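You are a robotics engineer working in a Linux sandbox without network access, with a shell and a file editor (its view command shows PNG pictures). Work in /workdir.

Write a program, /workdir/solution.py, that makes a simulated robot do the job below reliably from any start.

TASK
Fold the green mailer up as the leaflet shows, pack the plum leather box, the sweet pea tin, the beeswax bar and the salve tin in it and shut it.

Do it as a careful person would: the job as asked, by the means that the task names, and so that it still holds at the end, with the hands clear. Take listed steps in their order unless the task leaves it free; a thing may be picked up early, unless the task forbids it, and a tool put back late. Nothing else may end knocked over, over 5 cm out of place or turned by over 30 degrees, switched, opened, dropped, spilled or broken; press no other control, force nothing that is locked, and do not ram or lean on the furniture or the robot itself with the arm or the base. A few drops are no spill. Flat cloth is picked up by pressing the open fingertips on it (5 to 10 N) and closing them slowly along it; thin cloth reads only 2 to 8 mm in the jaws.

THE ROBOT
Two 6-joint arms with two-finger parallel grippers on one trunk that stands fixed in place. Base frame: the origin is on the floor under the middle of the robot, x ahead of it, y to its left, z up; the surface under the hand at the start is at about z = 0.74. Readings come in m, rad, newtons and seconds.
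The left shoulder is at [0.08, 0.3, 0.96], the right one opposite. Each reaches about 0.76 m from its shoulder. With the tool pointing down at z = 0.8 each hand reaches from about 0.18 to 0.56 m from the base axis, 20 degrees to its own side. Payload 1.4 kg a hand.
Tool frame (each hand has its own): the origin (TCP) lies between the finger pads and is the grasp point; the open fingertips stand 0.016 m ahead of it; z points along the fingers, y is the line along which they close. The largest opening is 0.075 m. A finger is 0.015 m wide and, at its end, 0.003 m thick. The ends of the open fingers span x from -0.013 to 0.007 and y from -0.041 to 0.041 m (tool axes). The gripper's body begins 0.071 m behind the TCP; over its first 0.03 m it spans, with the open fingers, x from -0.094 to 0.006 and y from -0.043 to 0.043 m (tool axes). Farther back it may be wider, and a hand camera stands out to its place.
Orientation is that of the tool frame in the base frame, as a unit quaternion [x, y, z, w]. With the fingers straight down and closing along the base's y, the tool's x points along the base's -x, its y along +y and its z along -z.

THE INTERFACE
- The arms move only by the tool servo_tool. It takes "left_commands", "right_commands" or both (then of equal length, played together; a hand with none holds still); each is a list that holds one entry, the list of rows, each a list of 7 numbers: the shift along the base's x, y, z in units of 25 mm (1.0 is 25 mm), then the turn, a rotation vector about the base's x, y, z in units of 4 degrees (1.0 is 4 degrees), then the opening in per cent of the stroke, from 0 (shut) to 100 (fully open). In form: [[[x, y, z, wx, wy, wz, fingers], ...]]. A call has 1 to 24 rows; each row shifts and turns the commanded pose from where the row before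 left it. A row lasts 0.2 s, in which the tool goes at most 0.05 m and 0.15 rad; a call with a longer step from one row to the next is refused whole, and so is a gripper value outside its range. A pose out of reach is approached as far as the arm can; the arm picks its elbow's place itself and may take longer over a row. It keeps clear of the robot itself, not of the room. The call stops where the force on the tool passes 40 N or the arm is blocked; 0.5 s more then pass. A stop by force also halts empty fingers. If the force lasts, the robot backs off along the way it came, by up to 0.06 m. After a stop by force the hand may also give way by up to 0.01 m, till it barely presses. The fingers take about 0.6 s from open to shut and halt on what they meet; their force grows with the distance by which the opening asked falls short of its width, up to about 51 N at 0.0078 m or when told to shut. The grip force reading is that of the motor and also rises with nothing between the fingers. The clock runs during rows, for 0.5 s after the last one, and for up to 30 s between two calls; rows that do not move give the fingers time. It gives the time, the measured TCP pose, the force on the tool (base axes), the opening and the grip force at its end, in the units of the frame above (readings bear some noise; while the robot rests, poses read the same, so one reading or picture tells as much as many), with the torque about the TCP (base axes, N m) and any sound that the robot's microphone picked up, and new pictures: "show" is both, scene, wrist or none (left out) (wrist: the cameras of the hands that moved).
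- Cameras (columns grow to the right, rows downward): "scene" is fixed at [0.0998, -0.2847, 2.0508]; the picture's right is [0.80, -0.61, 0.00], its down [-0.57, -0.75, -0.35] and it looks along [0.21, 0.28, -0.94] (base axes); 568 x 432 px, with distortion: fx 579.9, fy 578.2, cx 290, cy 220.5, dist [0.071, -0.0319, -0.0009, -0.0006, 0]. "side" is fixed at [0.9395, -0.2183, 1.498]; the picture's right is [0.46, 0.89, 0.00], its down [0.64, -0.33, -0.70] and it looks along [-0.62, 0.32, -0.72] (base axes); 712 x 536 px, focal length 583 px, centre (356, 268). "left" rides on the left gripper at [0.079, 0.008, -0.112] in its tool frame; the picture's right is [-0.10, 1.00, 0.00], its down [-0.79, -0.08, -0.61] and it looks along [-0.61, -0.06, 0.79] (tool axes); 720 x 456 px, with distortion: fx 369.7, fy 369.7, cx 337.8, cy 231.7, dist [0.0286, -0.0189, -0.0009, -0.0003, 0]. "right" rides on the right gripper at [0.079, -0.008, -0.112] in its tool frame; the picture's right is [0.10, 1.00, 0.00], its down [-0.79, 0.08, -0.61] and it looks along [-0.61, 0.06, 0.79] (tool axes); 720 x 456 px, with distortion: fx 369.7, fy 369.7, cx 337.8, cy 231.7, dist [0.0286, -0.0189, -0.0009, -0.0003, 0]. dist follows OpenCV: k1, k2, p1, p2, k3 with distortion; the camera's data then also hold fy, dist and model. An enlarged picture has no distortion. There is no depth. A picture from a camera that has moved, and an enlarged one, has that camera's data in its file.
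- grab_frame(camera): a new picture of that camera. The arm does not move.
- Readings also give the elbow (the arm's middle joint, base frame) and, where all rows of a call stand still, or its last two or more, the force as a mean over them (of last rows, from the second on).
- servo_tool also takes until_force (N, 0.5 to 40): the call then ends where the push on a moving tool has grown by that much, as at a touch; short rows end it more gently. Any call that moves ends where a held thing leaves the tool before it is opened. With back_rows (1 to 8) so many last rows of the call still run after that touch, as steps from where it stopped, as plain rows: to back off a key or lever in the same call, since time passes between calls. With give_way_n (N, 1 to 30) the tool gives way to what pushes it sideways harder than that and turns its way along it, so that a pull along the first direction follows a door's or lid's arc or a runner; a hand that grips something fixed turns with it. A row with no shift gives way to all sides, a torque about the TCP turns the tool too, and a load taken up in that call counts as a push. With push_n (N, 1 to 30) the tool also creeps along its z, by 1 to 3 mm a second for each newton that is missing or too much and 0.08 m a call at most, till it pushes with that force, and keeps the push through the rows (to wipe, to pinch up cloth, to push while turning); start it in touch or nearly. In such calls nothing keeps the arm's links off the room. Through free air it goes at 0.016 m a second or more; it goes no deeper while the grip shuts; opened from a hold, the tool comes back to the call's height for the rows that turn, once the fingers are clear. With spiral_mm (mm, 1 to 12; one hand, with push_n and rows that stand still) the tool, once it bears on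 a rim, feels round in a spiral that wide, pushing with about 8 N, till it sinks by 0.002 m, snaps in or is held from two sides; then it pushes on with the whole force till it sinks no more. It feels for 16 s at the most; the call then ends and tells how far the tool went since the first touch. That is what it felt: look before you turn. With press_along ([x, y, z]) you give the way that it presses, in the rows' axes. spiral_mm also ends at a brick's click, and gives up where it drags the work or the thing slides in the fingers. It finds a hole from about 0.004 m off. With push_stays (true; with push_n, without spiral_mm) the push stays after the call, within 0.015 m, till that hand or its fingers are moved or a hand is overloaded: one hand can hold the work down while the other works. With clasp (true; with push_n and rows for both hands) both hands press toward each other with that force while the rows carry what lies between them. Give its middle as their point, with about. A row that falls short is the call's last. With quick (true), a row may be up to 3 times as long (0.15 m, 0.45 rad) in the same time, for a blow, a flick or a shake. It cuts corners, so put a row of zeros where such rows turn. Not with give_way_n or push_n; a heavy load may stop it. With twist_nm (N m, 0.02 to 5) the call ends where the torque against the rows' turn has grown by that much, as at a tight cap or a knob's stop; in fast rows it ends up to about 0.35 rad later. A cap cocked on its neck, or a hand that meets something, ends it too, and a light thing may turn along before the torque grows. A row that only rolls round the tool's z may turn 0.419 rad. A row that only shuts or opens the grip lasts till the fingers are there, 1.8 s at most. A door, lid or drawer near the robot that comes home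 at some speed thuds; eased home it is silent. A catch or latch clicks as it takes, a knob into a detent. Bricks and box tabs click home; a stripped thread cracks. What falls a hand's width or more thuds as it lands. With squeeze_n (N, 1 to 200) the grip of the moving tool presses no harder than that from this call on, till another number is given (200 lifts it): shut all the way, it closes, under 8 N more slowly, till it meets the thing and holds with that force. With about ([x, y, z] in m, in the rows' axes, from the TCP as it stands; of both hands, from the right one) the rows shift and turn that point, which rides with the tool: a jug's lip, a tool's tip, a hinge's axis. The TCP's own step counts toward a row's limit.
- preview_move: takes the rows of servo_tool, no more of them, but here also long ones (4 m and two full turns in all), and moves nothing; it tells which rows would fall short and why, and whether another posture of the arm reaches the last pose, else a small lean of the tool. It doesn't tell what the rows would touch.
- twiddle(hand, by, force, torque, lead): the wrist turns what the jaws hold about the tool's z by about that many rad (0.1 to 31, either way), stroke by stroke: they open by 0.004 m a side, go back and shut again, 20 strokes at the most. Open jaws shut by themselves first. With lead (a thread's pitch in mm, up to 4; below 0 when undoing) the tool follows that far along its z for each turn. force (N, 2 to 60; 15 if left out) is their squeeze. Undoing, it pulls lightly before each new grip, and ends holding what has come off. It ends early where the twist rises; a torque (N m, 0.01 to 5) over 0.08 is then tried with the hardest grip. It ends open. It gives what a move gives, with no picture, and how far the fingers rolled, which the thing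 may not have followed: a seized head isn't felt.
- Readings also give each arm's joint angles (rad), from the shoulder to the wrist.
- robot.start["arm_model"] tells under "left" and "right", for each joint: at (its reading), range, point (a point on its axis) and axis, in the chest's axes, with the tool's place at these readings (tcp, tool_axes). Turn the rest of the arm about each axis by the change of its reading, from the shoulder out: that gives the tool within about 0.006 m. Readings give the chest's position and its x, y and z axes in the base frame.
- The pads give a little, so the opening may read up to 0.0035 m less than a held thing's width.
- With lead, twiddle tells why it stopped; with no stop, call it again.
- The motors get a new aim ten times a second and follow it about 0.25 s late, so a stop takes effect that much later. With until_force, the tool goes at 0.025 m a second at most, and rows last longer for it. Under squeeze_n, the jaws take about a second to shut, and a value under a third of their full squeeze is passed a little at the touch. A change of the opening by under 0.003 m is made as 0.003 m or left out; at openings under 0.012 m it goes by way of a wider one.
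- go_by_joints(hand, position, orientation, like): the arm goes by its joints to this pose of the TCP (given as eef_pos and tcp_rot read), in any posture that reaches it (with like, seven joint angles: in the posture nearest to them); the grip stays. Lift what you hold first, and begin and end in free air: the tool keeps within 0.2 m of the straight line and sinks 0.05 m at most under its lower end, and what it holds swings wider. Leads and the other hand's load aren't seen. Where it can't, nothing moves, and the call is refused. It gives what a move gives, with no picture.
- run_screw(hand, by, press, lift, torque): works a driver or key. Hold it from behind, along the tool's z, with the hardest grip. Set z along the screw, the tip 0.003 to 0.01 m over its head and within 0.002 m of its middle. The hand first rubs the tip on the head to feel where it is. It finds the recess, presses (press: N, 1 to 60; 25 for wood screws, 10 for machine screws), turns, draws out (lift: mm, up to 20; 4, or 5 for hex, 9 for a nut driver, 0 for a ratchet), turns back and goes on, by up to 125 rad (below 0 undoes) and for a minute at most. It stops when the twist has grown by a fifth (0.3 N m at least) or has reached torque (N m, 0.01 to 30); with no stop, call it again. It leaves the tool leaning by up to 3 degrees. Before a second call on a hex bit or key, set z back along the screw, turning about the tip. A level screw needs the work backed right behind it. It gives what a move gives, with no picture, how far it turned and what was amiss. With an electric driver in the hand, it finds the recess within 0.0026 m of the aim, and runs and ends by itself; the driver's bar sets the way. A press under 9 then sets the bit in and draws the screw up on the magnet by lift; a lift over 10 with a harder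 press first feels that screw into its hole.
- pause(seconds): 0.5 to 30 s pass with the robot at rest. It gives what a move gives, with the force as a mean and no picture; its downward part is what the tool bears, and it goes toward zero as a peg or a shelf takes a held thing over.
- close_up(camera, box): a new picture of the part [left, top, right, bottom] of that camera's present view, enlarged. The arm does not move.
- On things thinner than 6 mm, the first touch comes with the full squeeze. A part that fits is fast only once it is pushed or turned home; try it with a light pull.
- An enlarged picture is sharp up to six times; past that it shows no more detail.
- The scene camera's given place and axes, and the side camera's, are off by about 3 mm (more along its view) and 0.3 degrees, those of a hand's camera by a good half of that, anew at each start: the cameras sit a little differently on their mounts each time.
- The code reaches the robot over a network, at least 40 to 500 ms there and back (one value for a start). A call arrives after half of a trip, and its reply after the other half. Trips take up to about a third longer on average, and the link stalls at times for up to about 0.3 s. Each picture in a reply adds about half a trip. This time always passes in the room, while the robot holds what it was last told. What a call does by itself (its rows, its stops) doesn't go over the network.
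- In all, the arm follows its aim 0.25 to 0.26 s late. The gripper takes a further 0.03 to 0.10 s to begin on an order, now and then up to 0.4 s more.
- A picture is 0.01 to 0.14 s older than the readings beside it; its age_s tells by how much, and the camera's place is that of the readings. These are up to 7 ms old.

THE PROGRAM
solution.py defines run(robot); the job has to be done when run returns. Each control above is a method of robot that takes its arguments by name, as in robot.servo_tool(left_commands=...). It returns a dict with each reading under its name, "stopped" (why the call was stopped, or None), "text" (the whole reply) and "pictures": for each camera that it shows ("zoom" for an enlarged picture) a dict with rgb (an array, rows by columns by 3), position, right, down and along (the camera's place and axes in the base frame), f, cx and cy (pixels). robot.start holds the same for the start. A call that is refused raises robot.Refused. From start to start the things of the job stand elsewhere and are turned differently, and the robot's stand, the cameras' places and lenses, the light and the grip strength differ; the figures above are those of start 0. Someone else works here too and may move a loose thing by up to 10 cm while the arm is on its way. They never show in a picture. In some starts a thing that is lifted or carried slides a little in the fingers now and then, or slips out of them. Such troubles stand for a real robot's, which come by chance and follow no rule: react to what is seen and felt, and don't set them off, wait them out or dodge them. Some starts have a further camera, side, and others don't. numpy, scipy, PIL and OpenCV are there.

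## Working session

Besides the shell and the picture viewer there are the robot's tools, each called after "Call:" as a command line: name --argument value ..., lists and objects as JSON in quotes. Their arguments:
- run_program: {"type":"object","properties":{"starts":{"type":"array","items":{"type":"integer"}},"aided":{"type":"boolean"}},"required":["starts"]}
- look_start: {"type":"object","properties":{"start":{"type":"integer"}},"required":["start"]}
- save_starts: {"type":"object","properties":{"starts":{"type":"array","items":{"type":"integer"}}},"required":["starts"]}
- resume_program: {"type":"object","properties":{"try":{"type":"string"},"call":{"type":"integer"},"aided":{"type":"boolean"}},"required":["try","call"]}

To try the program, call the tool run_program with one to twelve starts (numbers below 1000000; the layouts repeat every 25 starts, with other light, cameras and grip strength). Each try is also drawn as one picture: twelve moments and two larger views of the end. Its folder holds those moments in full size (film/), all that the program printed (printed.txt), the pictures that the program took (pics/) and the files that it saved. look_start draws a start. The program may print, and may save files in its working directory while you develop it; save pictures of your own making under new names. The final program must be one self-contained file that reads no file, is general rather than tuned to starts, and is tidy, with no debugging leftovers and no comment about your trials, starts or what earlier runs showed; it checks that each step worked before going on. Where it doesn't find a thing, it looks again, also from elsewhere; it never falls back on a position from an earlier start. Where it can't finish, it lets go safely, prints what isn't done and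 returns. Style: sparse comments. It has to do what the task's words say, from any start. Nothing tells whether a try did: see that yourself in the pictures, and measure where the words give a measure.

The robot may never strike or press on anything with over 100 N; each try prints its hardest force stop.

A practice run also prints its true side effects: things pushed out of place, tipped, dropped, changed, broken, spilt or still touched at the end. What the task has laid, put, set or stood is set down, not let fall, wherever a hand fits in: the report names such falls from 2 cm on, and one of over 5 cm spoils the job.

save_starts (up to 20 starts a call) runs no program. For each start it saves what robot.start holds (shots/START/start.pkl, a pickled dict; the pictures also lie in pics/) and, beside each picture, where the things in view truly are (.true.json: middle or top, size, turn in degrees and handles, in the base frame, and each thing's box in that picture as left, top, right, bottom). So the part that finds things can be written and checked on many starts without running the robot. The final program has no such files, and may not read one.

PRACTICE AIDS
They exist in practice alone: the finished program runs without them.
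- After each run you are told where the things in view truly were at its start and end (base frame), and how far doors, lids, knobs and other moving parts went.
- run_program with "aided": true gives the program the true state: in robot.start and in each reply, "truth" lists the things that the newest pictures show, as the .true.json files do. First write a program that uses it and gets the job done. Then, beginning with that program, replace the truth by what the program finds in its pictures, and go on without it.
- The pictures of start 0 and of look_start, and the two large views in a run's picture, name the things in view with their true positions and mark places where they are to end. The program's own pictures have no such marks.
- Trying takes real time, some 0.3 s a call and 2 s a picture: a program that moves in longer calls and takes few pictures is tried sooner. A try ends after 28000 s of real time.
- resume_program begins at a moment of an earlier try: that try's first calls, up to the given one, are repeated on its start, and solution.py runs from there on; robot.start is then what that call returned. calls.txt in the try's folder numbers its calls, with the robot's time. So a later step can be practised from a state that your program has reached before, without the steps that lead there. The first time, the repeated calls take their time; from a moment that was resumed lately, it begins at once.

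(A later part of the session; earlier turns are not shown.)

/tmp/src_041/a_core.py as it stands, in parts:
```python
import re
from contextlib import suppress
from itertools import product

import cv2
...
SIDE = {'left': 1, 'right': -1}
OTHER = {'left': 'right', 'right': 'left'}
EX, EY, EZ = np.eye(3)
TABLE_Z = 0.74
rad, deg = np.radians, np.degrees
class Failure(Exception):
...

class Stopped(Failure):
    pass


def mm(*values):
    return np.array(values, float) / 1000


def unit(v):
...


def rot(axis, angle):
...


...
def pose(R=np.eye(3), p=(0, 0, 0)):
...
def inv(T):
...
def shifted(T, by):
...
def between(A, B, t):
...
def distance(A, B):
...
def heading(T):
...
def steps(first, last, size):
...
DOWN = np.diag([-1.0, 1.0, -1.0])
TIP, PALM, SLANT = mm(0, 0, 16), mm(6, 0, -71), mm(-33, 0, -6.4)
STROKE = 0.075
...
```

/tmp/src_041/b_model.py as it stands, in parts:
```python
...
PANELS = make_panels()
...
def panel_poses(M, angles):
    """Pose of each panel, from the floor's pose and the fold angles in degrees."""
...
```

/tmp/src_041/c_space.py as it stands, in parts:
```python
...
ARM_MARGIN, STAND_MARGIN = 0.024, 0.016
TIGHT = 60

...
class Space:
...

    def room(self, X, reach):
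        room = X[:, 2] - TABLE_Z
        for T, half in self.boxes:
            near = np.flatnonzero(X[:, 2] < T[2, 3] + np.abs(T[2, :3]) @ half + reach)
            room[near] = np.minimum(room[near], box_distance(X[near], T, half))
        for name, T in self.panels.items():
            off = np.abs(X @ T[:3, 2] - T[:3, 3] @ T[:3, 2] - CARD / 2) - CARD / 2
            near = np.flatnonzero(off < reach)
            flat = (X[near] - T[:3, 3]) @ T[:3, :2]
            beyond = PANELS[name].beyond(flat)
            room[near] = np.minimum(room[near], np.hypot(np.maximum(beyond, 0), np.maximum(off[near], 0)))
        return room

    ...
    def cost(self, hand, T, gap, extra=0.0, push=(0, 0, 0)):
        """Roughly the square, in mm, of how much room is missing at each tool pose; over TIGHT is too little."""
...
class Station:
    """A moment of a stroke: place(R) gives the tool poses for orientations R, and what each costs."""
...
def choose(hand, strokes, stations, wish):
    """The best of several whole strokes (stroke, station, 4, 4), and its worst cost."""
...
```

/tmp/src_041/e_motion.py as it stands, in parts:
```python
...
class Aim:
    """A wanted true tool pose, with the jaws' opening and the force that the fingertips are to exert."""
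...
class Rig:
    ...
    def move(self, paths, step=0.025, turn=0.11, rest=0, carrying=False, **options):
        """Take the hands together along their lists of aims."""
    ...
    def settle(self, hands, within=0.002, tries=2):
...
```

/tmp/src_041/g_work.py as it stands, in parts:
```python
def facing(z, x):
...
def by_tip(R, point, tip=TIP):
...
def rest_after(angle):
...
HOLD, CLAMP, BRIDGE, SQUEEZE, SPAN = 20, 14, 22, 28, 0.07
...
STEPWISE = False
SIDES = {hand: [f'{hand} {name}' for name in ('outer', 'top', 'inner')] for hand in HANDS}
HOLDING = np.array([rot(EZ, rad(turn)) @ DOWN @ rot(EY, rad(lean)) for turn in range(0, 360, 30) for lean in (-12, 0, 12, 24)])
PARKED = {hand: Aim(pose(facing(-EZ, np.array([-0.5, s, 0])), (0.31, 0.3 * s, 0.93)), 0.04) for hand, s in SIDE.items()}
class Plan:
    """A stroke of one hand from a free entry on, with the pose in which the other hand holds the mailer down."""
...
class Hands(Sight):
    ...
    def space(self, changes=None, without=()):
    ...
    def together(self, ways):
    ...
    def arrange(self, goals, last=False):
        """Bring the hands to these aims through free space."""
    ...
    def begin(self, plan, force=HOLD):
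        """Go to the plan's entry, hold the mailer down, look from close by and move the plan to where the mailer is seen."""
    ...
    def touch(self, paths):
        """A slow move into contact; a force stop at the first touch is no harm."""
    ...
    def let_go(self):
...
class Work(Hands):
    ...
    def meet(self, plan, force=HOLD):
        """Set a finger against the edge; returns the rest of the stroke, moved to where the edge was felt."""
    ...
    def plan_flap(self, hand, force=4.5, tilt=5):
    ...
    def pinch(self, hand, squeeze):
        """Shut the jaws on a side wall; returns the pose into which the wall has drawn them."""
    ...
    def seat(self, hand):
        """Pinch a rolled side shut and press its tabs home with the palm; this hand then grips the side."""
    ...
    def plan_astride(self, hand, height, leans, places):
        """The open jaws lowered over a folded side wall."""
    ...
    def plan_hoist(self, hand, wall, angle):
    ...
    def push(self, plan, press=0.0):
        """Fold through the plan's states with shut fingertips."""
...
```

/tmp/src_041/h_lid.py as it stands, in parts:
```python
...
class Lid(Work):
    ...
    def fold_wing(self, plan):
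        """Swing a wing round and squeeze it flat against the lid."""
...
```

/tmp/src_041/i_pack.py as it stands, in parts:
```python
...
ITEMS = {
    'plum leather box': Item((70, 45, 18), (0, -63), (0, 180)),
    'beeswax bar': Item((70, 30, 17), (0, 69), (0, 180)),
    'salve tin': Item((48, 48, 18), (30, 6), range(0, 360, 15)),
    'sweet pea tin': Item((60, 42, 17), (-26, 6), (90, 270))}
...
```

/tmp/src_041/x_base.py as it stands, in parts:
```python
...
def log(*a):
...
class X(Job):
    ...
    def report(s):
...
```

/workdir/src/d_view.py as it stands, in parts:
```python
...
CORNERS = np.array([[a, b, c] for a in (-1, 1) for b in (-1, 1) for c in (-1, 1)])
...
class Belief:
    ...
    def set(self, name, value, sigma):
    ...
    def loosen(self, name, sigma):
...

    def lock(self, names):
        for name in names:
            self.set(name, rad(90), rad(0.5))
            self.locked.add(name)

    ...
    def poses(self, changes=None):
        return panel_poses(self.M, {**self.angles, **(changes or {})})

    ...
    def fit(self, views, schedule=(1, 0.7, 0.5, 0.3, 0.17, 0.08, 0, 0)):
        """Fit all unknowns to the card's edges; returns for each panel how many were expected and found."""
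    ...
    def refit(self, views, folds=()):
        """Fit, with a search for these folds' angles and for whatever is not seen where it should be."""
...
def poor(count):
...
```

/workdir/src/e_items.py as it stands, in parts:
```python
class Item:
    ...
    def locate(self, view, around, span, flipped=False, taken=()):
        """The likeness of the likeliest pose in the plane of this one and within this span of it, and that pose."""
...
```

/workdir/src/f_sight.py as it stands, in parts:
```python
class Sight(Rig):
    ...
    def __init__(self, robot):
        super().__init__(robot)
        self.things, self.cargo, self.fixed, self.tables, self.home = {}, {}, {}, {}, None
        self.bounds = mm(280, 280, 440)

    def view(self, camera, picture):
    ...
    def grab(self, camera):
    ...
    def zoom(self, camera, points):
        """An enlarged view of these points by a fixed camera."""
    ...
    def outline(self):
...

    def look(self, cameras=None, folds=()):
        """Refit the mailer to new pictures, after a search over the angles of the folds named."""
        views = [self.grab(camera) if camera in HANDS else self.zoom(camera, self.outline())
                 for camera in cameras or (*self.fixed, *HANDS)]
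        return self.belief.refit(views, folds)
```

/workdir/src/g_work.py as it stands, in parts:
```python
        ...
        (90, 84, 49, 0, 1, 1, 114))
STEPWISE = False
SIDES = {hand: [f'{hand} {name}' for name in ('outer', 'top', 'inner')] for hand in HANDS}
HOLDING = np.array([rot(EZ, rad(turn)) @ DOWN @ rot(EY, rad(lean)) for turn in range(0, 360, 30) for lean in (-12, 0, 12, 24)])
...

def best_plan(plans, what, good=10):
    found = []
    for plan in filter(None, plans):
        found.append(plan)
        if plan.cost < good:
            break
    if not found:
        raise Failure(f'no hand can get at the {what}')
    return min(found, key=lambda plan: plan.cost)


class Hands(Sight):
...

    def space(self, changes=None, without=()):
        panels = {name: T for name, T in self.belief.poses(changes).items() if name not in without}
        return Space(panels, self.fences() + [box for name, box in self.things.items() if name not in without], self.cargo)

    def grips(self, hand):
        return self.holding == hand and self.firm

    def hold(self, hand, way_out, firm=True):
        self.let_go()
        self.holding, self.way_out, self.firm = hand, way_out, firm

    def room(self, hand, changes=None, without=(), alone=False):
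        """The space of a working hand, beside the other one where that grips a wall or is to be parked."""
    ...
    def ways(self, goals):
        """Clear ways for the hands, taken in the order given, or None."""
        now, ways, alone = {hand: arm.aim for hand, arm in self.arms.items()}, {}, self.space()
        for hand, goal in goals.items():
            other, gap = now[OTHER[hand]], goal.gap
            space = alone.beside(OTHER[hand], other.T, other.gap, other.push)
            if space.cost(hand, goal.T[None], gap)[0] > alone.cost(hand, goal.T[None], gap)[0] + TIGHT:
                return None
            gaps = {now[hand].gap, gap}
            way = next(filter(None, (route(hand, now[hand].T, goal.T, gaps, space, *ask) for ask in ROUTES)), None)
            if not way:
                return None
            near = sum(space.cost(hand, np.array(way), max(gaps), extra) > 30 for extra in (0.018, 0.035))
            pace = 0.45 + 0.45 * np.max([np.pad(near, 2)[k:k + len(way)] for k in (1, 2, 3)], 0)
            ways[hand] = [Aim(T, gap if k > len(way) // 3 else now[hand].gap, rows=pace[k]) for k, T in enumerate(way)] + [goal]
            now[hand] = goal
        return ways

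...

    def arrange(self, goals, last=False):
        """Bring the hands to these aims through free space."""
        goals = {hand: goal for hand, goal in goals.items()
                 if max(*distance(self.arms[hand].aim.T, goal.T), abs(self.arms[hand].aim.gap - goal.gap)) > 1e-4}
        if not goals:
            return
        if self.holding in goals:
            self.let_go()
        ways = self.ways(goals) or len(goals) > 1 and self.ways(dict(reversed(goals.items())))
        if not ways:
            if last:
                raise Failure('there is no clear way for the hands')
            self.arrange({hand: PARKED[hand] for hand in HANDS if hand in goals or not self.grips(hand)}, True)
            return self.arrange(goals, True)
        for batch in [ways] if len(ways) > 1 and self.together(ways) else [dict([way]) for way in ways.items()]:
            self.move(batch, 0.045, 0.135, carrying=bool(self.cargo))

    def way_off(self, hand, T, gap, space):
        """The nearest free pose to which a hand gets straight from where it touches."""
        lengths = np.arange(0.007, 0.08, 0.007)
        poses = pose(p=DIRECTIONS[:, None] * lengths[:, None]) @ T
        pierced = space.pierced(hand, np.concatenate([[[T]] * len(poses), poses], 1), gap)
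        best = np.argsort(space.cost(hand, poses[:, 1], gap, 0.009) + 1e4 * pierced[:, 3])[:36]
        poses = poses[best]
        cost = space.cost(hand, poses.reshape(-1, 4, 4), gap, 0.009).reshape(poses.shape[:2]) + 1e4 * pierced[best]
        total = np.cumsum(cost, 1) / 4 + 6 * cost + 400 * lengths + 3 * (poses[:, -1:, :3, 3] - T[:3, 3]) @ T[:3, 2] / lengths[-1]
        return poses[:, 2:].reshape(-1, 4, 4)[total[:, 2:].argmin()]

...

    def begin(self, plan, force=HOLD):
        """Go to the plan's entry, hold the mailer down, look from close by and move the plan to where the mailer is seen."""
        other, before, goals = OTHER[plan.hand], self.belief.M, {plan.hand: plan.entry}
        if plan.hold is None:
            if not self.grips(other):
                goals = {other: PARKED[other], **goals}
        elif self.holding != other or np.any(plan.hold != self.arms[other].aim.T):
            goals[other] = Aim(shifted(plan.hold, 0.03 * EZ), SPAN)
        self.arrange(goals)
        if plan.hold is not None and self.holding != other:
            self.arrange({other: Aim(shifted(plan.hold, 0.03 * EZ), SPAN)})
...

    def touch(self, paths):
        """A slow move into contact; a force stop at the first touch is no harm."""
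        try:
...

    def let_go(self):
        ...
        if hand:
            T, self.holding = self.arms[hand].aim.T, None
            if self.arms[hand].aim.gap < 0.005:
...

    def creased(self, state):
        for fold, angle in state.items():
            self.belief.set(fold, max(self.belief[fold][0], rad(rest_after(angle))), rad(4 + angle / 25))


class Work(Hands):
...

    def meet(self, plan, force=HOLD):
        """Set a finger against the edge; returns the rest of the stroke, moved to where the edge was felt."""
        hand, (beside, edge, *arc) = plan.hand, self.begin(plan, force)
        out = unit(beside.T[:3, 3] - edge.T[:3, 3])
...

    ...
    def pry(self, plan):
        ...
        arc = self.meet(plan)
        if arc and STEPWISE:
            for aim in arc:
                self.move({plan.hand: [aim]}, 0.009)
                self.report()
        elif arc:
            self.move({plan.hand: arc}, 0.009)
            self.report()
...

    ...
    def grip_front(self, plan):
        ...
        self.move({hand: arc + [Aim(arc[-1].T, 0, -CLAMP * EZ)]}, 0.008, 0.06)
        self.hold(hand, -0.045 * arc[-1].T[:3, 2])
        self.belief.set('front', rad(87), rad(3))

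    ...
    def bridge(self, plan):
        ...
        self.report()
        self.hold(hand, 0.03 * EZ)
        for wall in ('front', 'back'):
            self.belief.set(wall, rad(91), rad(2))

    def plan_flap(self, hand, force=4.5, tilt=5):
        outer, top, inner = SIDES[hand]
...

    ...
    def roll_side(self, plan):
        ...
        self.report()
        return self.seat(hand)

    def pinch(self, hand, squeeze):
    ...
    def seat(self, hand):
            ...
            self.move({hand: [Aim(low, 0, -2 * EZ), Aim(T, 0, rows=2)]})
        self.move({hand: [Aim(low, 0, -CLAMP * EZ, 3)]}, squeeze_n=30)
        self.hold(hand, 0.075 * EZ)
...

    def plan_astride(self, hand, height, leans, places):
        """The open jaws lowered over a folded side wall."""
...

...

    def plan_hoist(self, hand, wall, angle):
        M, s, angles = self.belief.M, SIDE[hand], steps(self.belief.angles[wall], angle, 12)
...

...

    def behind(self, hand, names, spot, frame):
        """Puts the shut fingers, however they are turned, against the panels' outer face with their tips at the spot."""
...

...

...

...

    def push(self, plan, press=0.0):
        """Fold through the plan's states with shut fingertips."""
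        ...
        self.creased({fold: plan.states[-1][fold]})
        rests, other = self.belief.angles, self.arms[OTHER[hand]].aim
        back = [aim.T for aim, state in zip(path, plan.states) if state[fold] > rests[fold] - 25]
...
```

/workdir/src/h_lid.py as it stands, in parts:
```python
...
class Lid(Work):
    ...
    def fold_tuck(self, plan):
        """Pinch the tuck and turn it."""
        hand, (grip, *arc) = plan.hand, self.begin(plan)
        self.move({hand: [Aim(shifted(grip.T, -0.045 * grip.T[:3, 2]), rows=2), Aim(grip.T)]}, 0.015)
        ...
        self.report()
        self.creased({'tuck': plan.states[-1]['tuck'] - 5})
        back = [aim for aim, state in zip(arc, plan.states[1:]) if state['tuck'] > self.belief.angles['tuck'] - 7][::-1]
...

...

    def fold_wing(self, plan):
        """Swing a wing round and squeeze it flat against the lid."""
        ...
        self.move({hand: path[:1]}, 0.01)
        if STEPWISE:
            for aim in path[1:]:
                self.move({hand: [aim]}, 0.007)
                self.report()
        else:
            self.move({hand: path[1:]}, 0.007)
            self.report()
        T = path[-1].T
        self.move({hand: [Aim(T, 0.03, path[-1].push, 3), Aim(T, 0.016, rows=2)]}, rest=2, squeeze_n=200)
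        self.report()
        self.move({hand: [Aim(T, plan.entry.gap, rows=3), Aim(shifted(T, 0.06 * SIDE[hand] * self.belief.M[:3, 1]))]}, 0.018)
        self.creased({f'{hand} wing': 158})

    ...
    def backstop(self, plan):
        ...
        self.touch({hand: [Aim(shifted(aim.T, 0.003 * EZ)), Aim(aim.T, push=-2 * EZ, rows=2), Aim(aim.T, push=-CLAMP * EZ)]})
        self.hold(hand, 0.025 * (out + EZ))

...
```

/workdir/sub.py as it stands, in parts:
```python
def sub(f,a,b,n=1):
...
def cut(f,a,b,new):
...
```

```bash
cd /workdir; rm -rf /tmp/src_042; cp -r src /tmp/src_042; cat > /tmp/ed1.py <<'EOF'
from sub import *
sub('src/a_core.py','import re\nfrom contextlib import suppress\nfrom itertools import product','import re\nfrom collections import Counter\nfrom contextlib import suppress\nfrom itertools import chain, product')
sub('src/a_core.py','''class Stopped(Failure):
    pass
''','''class Stopped(Failure):
    pass


class NoPlan(Failure):
    pass
''')
sub('src/c_space.py','TIGHT = 60','TIGHT = 100')
sub('src/c_space.py','alone.cost','alone.cost') if False else None
sub('src/d_view.py','''        return panel_poses(self.M, {**self.angles, **(changes or {})})''','''        state = {'floor': self.M, **self.angles, **(changes or {})}
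        return panel_poses(state['floor'], state)''')
sub('src/d_view.py','''    def lock(self, names):''','''    def put(self, M, sigma):
        self.set('place', (*M[:2, 3], heading(M)), (sigma, sigma, 6 * sigma))

    def lock(self, names):''')
g='src/g_work.py'
sub(g,'STEPWISE = False\n','')
cut(g,'def best_plan(','    def space(self','''def dearer(plan, by):
    if plan:
        plan.cost += by
    return plan


def cheapest(plans, good=10):
    """The first plan that is good enough, else the best, else None."""
    found = []
    for plan in filter(None, plans):
        found.append(plan)
        if plan.cost < good:
            break
    return min(found, key=lambda plan: plan.cost, default=None)


def best_plan(plans, what, good=10):
    plan = cheapest(plans, good)
    if not plan:
        raise NoPlan(f'no hand can get at the {what}')
    return plan


class Hands(Sight):
    """Travel through free space, and holding the mailer.

    The holding hand either presses it down, or has a grip: on an 'ear', the 'front', both 'ears', a 'side' or the 'back'."""

    holding, grip, way_out = None, None, None

    def fences(self):
        """Boxes round the leaflet and the neighbouring workplace; an item that lies there shows that they end sooner."""
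        for T, _ in self.things.values():
            x, y, _ = T[:3, 3] - self.home
            if x > 0.3 and abs(y) > 0.12:
                self.bounds[int(y > 0)] = min(self.bounds[int(y > 0)], abs(y) - 0.06)
            self.bounds[2] = max(self.bounds[2], 0.075 - y)
        right, left, far = self.bounds
        leaflet = pose(rot(EY, rad(27)), self.home + 0.335 * EX) @ pose(p=(0.1, (left - right) / 2, 0.1))
        return [(leaflet, np.array([0.1, (left + right) / 2, 0.26])), (pose(p=self.home + (0.1, -0.2 - far, 0)), mm(400, 200, 150))]

''')
cut(g,'    def grips(self','    def room(self','''    def grips(self, hand):
        return self.holding == hand and self.grip is not None

    def hold(self, hand, way_out, grip=None):
        self.let_go()
        self.holding, self.way_out, self.grip = hand, way_out, grip

''')
cut(g,'    def arrange(self','    def way_off','''    def arrange(self, goals, last=False):
        """Bring the hands to these aims through free space."""
        goals = {hand: goal for hand, goal in goals.items()
                 if max(*distance(self.arms[hand].aim.T, goal.T), abs(self.arms[hand].aim.gap - goal.gap)) > 1e-4}
        if not goals:
            return
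        if self.holding in goals:
            self.let_go()
        ways = self.ways(goals) or len(goals) > 1 and self.ways(dict(reversed(goals.items())))
        if not ways:
            if last:
                raise Failure('there is no clear way for the hands')
            self.arrange({hand: Aim(PARKED[hand].T, 0) if hand in self.cargo else PARKED[hand]
                          for hand in HANDS if hand in goals or not self.grips(hand)}, True)
            return self.arrange(goals, True)
        for batch in [ways] if len(ways) > 1 and self.together(ways) else [dict([way]) for way in ways.items()]:
            self.move(batch, 0.045, 0.135, carrying=bool(self.cargo))

    def alone(self, hand, goal):
        """Bring a hand to this aim, and the other out of its way unless it has a grip."""
        other = OTHER[hand]
        self.arrange({hand: goal} if self.grips(other) else {other: PARKED[other], hand: goal})

''')
cut(g,'    def begin(self','    def touch(self','''    def begin(self, plan):
        """Go to the plan's entry, hold the mailer down, look from close by and move the plan to where the mailer is seen."""
        other, before = OTHER[plan.hand], self.belief.M
        if plan.hold is None:
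            self.alone(plan.hand, plan.entry)
        elif self.holding == other and np.all(plan.hold == self.arms[other].aim.T):
            self.arrange({plan.hand: plan.entry})
        else:
            self.arrange({plan.hand: plan.entry, other: Aim(shifted(plan.hold, 0.03 * EZ), SPAN)})
        if plan.hold is not None and self.holding != other:
            self.arrange({other: Aim(shifted(plan.hold, 0.03 * EZ), SPAN)})
            self.move({other: [Aim(shifted(plan.hold, 0.009 * EZ))]}, 0.012)
            self.touch({other: [Aim(plan.hold), Aim(plan.hold, SPAN, -2 * EZ, 3), Aim(plan.hold, SPAN, -HOLD * EZ)]})
            self.hold(other, 0.03 * EZ)
        self.glance(plan.hand)
        shift, turn = distance(self.belief.M, before)
        if shift > 0.012 or turn > rad(5):
            raise Failure('the mailer has moved')
        change = self.belief.M @ inv(before)
        return [Aim(change @ aim.T, aim.gap, change[:3, :3] @ aim.push) for aim in plan.path]

''')
sub(g,"T, self.holding = self.arms[hand].aim.T, None","T, self.holding, self.grip = self.arms[hand].aim.T, None, None")
sub(g,'''    def creased(self, state):
        for fold, angle in state.items():
            self.belief.set(fold, max(self.belief[fold][0], rad(rest_after(angle))), rad(4 + angle / 25))
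''','''    def slide(self, goal):
        """Drag the mailer to this pose by the wall that is gripped, if the hand can."""
        hand, M = self.holding, self.belief.M
        places = [between(M, goal, share) for share in steps(0, 1, 0.25)]
        path = np.array([place @ inv(M) @ self.arms[hand].aim.T for place in places])
        costs = [self.room(hand, {'floor': place}, PANELS, True).cost(hand, T[None], 0.01, push=-CLAMP * EZ)[0] for place, T in zip(places, path)]
        log('   slide', hand, np.round(costs))
        if max(costs) < costs[0] + TIGHT:
            self.arrange({OTHER[hand]: PARKED[OTHER[hand]]})
            self.move({hand: [Aim(T, 0, -1.5 * EZ) for T in path]}, 0.012, 0.06)
            self.move({hand: [Aim(path[-1], 0, -CLAMP * EZ, 3)]})
            self.way_out = goal[:3, :3] @ M[:3, :3].T @ self.way_out
            self.belief.put(goal, 0.006)
            self.look()

    def creased(self, fold, angle):
        self.belief.set(fold, max(self.belief[fold][0], rad(rest_after(angle))), rad(4 + angle / 25))
''')
sub(g,'def meet(self, plan, force=HOLD):','def meet(self, plan):')
sub(g,'plan.hand, self.begin(plan, force)','plan.hand, self.begin(plan)')
sub(g,'''        if arc and STEPWISE:
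            for aim in arc:
                self.move({plan.hand: [aim]}, 0.009)
                self.report()
        elif arc:
''','''        if arc:
''')
sub(g,"self.hold(hand, -0.045 * arc[-1].T[:3, 2])","self.hold(hand, -0.045 * arc[-1].T[:3, 2], 'front')")
sub(g,'''        self.hold(hand, 0.03 * EZ)
        for wall in''','''        self.hold(hand, 0.03 * EZ, 'ears')
        for wall in''')
sub(g,'def plan_flap(self, hand, force=4.5, tilt=5):','def plan_flap(self, hand, force, tilt):')
cut(g,'''        self.move({hand: [Aim(low, 0, -CLAMP * EZ, 3)]}, squeeze_n=30)''','    def plan_astride','''        if self.clicks == clicks:
            arm.contact = TIP
            self.move({hand: [Aim(T, 0.04, rows=3), Aim(shifted(T, 0.03 * EZ)), Aim(shifted(T, 0.1 * EZ), SPAN)]}, 0.015, squeeze_n=200)
            for name in SIDES[hand]:
                self.creased(name, 90)
            return
        self.move({hand: [Aim(low, 0, -CLAMP * EZ, 3)]}, squeeze_n=30)
        self.hold(hand, 0.075 * EZ, 'side')
        self.belief.lock(SIDES[hand])

''')
sub(g,"        return self.seat(hand)\n","        self.seat(hand)\n")
cut(g,'    def plan_astride','    def plan_hoist','''    def plan_astride(self, hand):
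        """The open jaws lowered over a folded side wall."""
        options = list(product((42, 34, 50, 26, 58), (-12, -24, 0, -36)))
        poses = self.belief.M @ np.array([by_tip(rot(EY, -rad(lean)) @ DOWN, mm(x, SIDE[hand] * 104.5, 42)) for lean, x in options])
        strokes = np.stack([pose(p=0.05 * EZ) @ poses, poses, poses], 1)
        stations = [Station(self.room(hand), 0.036), Station(self.room(hand, None, SIDES[hand]), 0.036),
                    Station(self.space(None, SIDES[hand] + [f'{hand} wing']), 0.01, -CLAMP * EZ)]
        best, worst = choose(hand, strokes, stations, [abs(lean - 41) / 5 + abs(x + 14) / 10 for lean, x in options])
        log('   astride', hand, round(worst), options[best])
        if worst < TIGHT:
            return Plan(worst, hand, Aim(strokes[best, 0], 0.036), [Aim(poses[best], 0.036)])

    def grip_side(self, hand):
        """Hold the box by a side wall."""
        if not (self.holding == hand and self.grip == 'side'):
            self.let_go()
            aim, = self.begin(best_plan([self.plan_astride(hand)], 'side wall'))
            self.move({hand: [Aim(shifted(aim.T, 0.04 * EZ), rows=2), aim]}, 0.012)
            T = self.pinch(hand, 35)
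            self.hold(hand, 0.05 * EZ, 'side')
            if self.arms[hand].gap < 0.004:
                self.let_go()
                raise Failure('the grip missed the side wall')
            self.move({hand: [Aim(T, 0, -CLAMP * EZ, 3)]})

''')
cut(g,'    def plan_hoist','    def behind','''    def plan_hoist(self, hand, wall, states):
        """A grip on both edges of a raised ear that takes its wall through these states."""
        s, frames = SIDE[hand], np.array([self.belief.poses(state)[wall] for state in states])
        options = list(product((1, -1), range(-8, 49, 8)))
        grips = [by_tip(rot(EX, -s * rad(lean)) @ facing(-EZ, x * EY), mm(-100 * PANELS[wall].axis[1], s * (133 - lean / 6), 3.3 + 0.1 * abs(lean)))
                 for x, lean in options]
        strokes = np.array([[frames[0] @ shifted(T, 0.04 * EZ), *(frames @ T)] for T in grips])
        stations = [Station(self.room(hand, alone=True), STROKE)]
        stations += [Station(self.room(hand, state, [f'{hand} {wall} ear'], True), 0.064) for state in states]
        best, worst = choose(hand, strokes, stations, [(lean / 12) ** 2 for _, lean in options])
        log('   hoist', hand, wall, round(max(state[wall] for state in states)), round(worst), options[best])
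        if worst < TIGHT:
            entry, *path = strokes[best]
            plan = Plan(worst, hand, Aim(entry, STROKE), [Aim(T, STROKE, -1.3 * EZ) for T in path])
            plan.states = states
            return plan

    def hoist(self, plan):
        hand, (grip, *arc) = plan.hand, self.begin(plan)
        self.move({hand: [Aim(shifted(grip.T, -0.022 * grip.T[:3, 2] * (grip.T[2, 3] > TABLE_Z + 0.028) + 0.022 * EZ * (grip.T[2, 3] <= TABLE_Z + 0.028)))]}, 0.012)
        self.settle([hand], 0.003)
        self.move({hand: [Aim(shifted(grip.T, 0.007 * EZ))]}, 0.008)
        self.touch({hand: [Aim(grip.T, push=-EZ)]})
        self.move({hand: [Aim(grip.T, 0, -EZ)]}, rest=2, squeeze_n=SQUEEZE)
        self.hold(hand, -0.058 * grip.T[:3, 2], 'ear')
        if self.arms[hand].gap < 0.05:
            raise Failure('the grip missed the ear')
        self.move({hand: [Aim(aim.T, 0, aim.push) for aim in arc]}, 0.01, 0.08)
        self.way_out = -0.058 * arc[-1].T[:3, 2]
        self.report()

''')
sub(g,"        self.move({hand: [Aim(shifted(grip.T, -0.022 * grip.T[:3, 2] * (grip.T[2, 3] > TABLE_Z + 0.028) + 0.022 * EZ * (grip.T[2, 3] <= TABLE_Z + 0.028)))]}, 0.012)\n        self.settle([hand], 0.003)\n        self.move({hand: [Aim(shifted(grip.T, 0.007 * EZ))]}, 0.008)",
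 "        up = unit((plan.entry.T - plan.path[0].T)[:3, 3])\n        self.move({hand: [Aim(shifted(grip.T, 0.022 * up))]}, 0.012)\n        self.settle([hand], 0.003)\n        self.move({hand: [Aim(shifted(grip.T, 0.007 * up))]}, 0.008)")
cut(g,'    def push(self, plan','        rests, other','''    def push(self, plan):
        """Fold through the plan's states with shut fingertips."""
        hand, path = plan.hand, self.begin(plan)
        self.move({hand: path[:1]}, 0.008)
        self.move({hand: path[1:]}, 0.014)
        self.report()
        (fold, angle), = plan.states[-1].items()
        self.creased(fold, angle)
''')
h='src/h_lid.py'
sub(h,"self.creased({'tuck': plan.states[-1]['tuck'] - 5})","self.creased('tuck', plan.states[-1]['tuck'] - 5)")
sub(h,"self.creased({f'{hand} wing': 158})","self.creased(f'{hand} wing', 158)")
sub(h,'''        if STEPWISE:
            for aim in path[1:]:
                self.move({hand: [aim]}, 0.007)
                self.report()
        else:
            self.move({hand: path[1:]}, 0.007)
            self.report()
''','''        self.move({hand: path[1:]}, 0.007)
        self.report()
''')
sub(h,'def fold_wing(self, plan):','def fold_wing(self, plan, gap):')
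sub(h,"Aim(T, 0.016, rows=2)","Aim(T, gap, rows=2)")
sub(h,"self.hold(hand, 0.025 * (out + EZ))","self.hold(hand, 0.025 * (out + EZ), 'back')")
cut(h,'''        T = path[-1].T
        self.move({hand: [Aim(T, push=-12 * EZ''',None,'''        self.press(hand, path[-1].T, 12)

    def plan_press(self, hand):
        """The open fingertips on the front of the lid, once the tuck is in."""
        strokes = self.belief.M @ np.array([[by_tip(R, mm(-25, 25 * SIDE[hand], z)) for z in (125, 72)] for R in HOLDING])
        stations = [Station(self.room(hand, alone=True), 0.04), Station(self.room(hand, None, PANELS, True), 0.04, -HOLD * EZ)]
        best, worst = choose(hand, strokes, stations, 50 * (1 + HOLDING[:, 2, 2]))
        if worst < TIGHT:
            return Plan(worst, hand, Aim(strokes[best, 0], 0.04), [Aim(strokes[best, 1], 0.04)])

    def press(self, hand, T, force):
        self.touch({hand: [Aim(T, push=-2.5 * EZ)]})
        self.move({hand: [Aim(T, push=-force * EZ, rows=4)]}, rest=2)
        self.report()
        self.move({hand: [Aim(T, push=-2 * EZ, rows=2), Aim(shifted(T, 0.02 * EZ), rows=4), Aim(shifted(T, 0.09 * EZ))]}, 0.012)
        self.report()
''')
f='src/f_sight.py'
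sub(f,'''        self.things, self.cargo, self.fixed, self.tables, self.home = {}, {}, {}, {}, None
        self.bounds = mm(280, 280, 440)
''','''        self.things, self.cargo, self.fixed, self.tables, self.dropped = {}, {}, {}, {}, set()
        self.home, self.bounds = None, mm(245, 275, 440)
''')
cut(f,'    def look(self',None,'''    def look(self, cameras=None, folds=()):
        """Refit the mailer to new pictures, after a search over the angles of the folds named; returns the pictures and how many edges fit."""
        views = [self.grab(camera) if camera in HANDS else self.zoom(camera, self.outline())
                 for camera in cameras or (*self.fixed, *HANDS)]
        return views, sum(self.belief.refit(views, folds).values())

    def glance(self, hand):
        """Look from one hand, or with all cameras if that doesn't show the mailer as expected."""
        saved = self.belief.x.copy(), self.belief.P.copy()
        if poor(self.look([hand])[1]):
            self.belief.x, self.belief.P = saved
            self.look()

    def review(self, fold=None, *loose):
        """Look at what a stroke has done to this fold and may have done to others."""
        self.belief.loosen('place', (0.002, 0.002, 0.015))
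        for name in loose:
            self.belief.loosen(name, rad(4))
        self.look(folds=[fold] if fold else [])

    def zooms(self, middle, span):
        return (self.zoom(camera, middle + CORNERS * (*np.broadcast_to(span, 2), 0.01)) for camera in self.fixed)

    def sighting(self, name, view, around, span):
        """The likeness and the pose of what looks most like an item, away from the others."""
        taken = [box for other, box in self.things.items() if other != name]
        return max((ITEMS[name].locate(view, around, span, flipped, taken) for flipped in {False, name in self.dropped}), key=lambda found: found[0])

    def spot(self, name, views, around, span, least):
        """Note an item's place from the first of these views that shows it."""
        for view in views:
            score, T = self.sighting(name, view, around, span)
            log('   spot', name, view.camera, round(float(score), 2), self.item_error(name, T))
            if score > least:
                self.things[name] = T, ITEMS[name].half
                return True
        return False
''')
EOF
python3 /tmp/ed1.py 2>&1 || (cd /workdir && PYTHONPATH=/workdir python3 /tmp/ed1.py); python3 --version
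```

```text
Python 3.13.15
```

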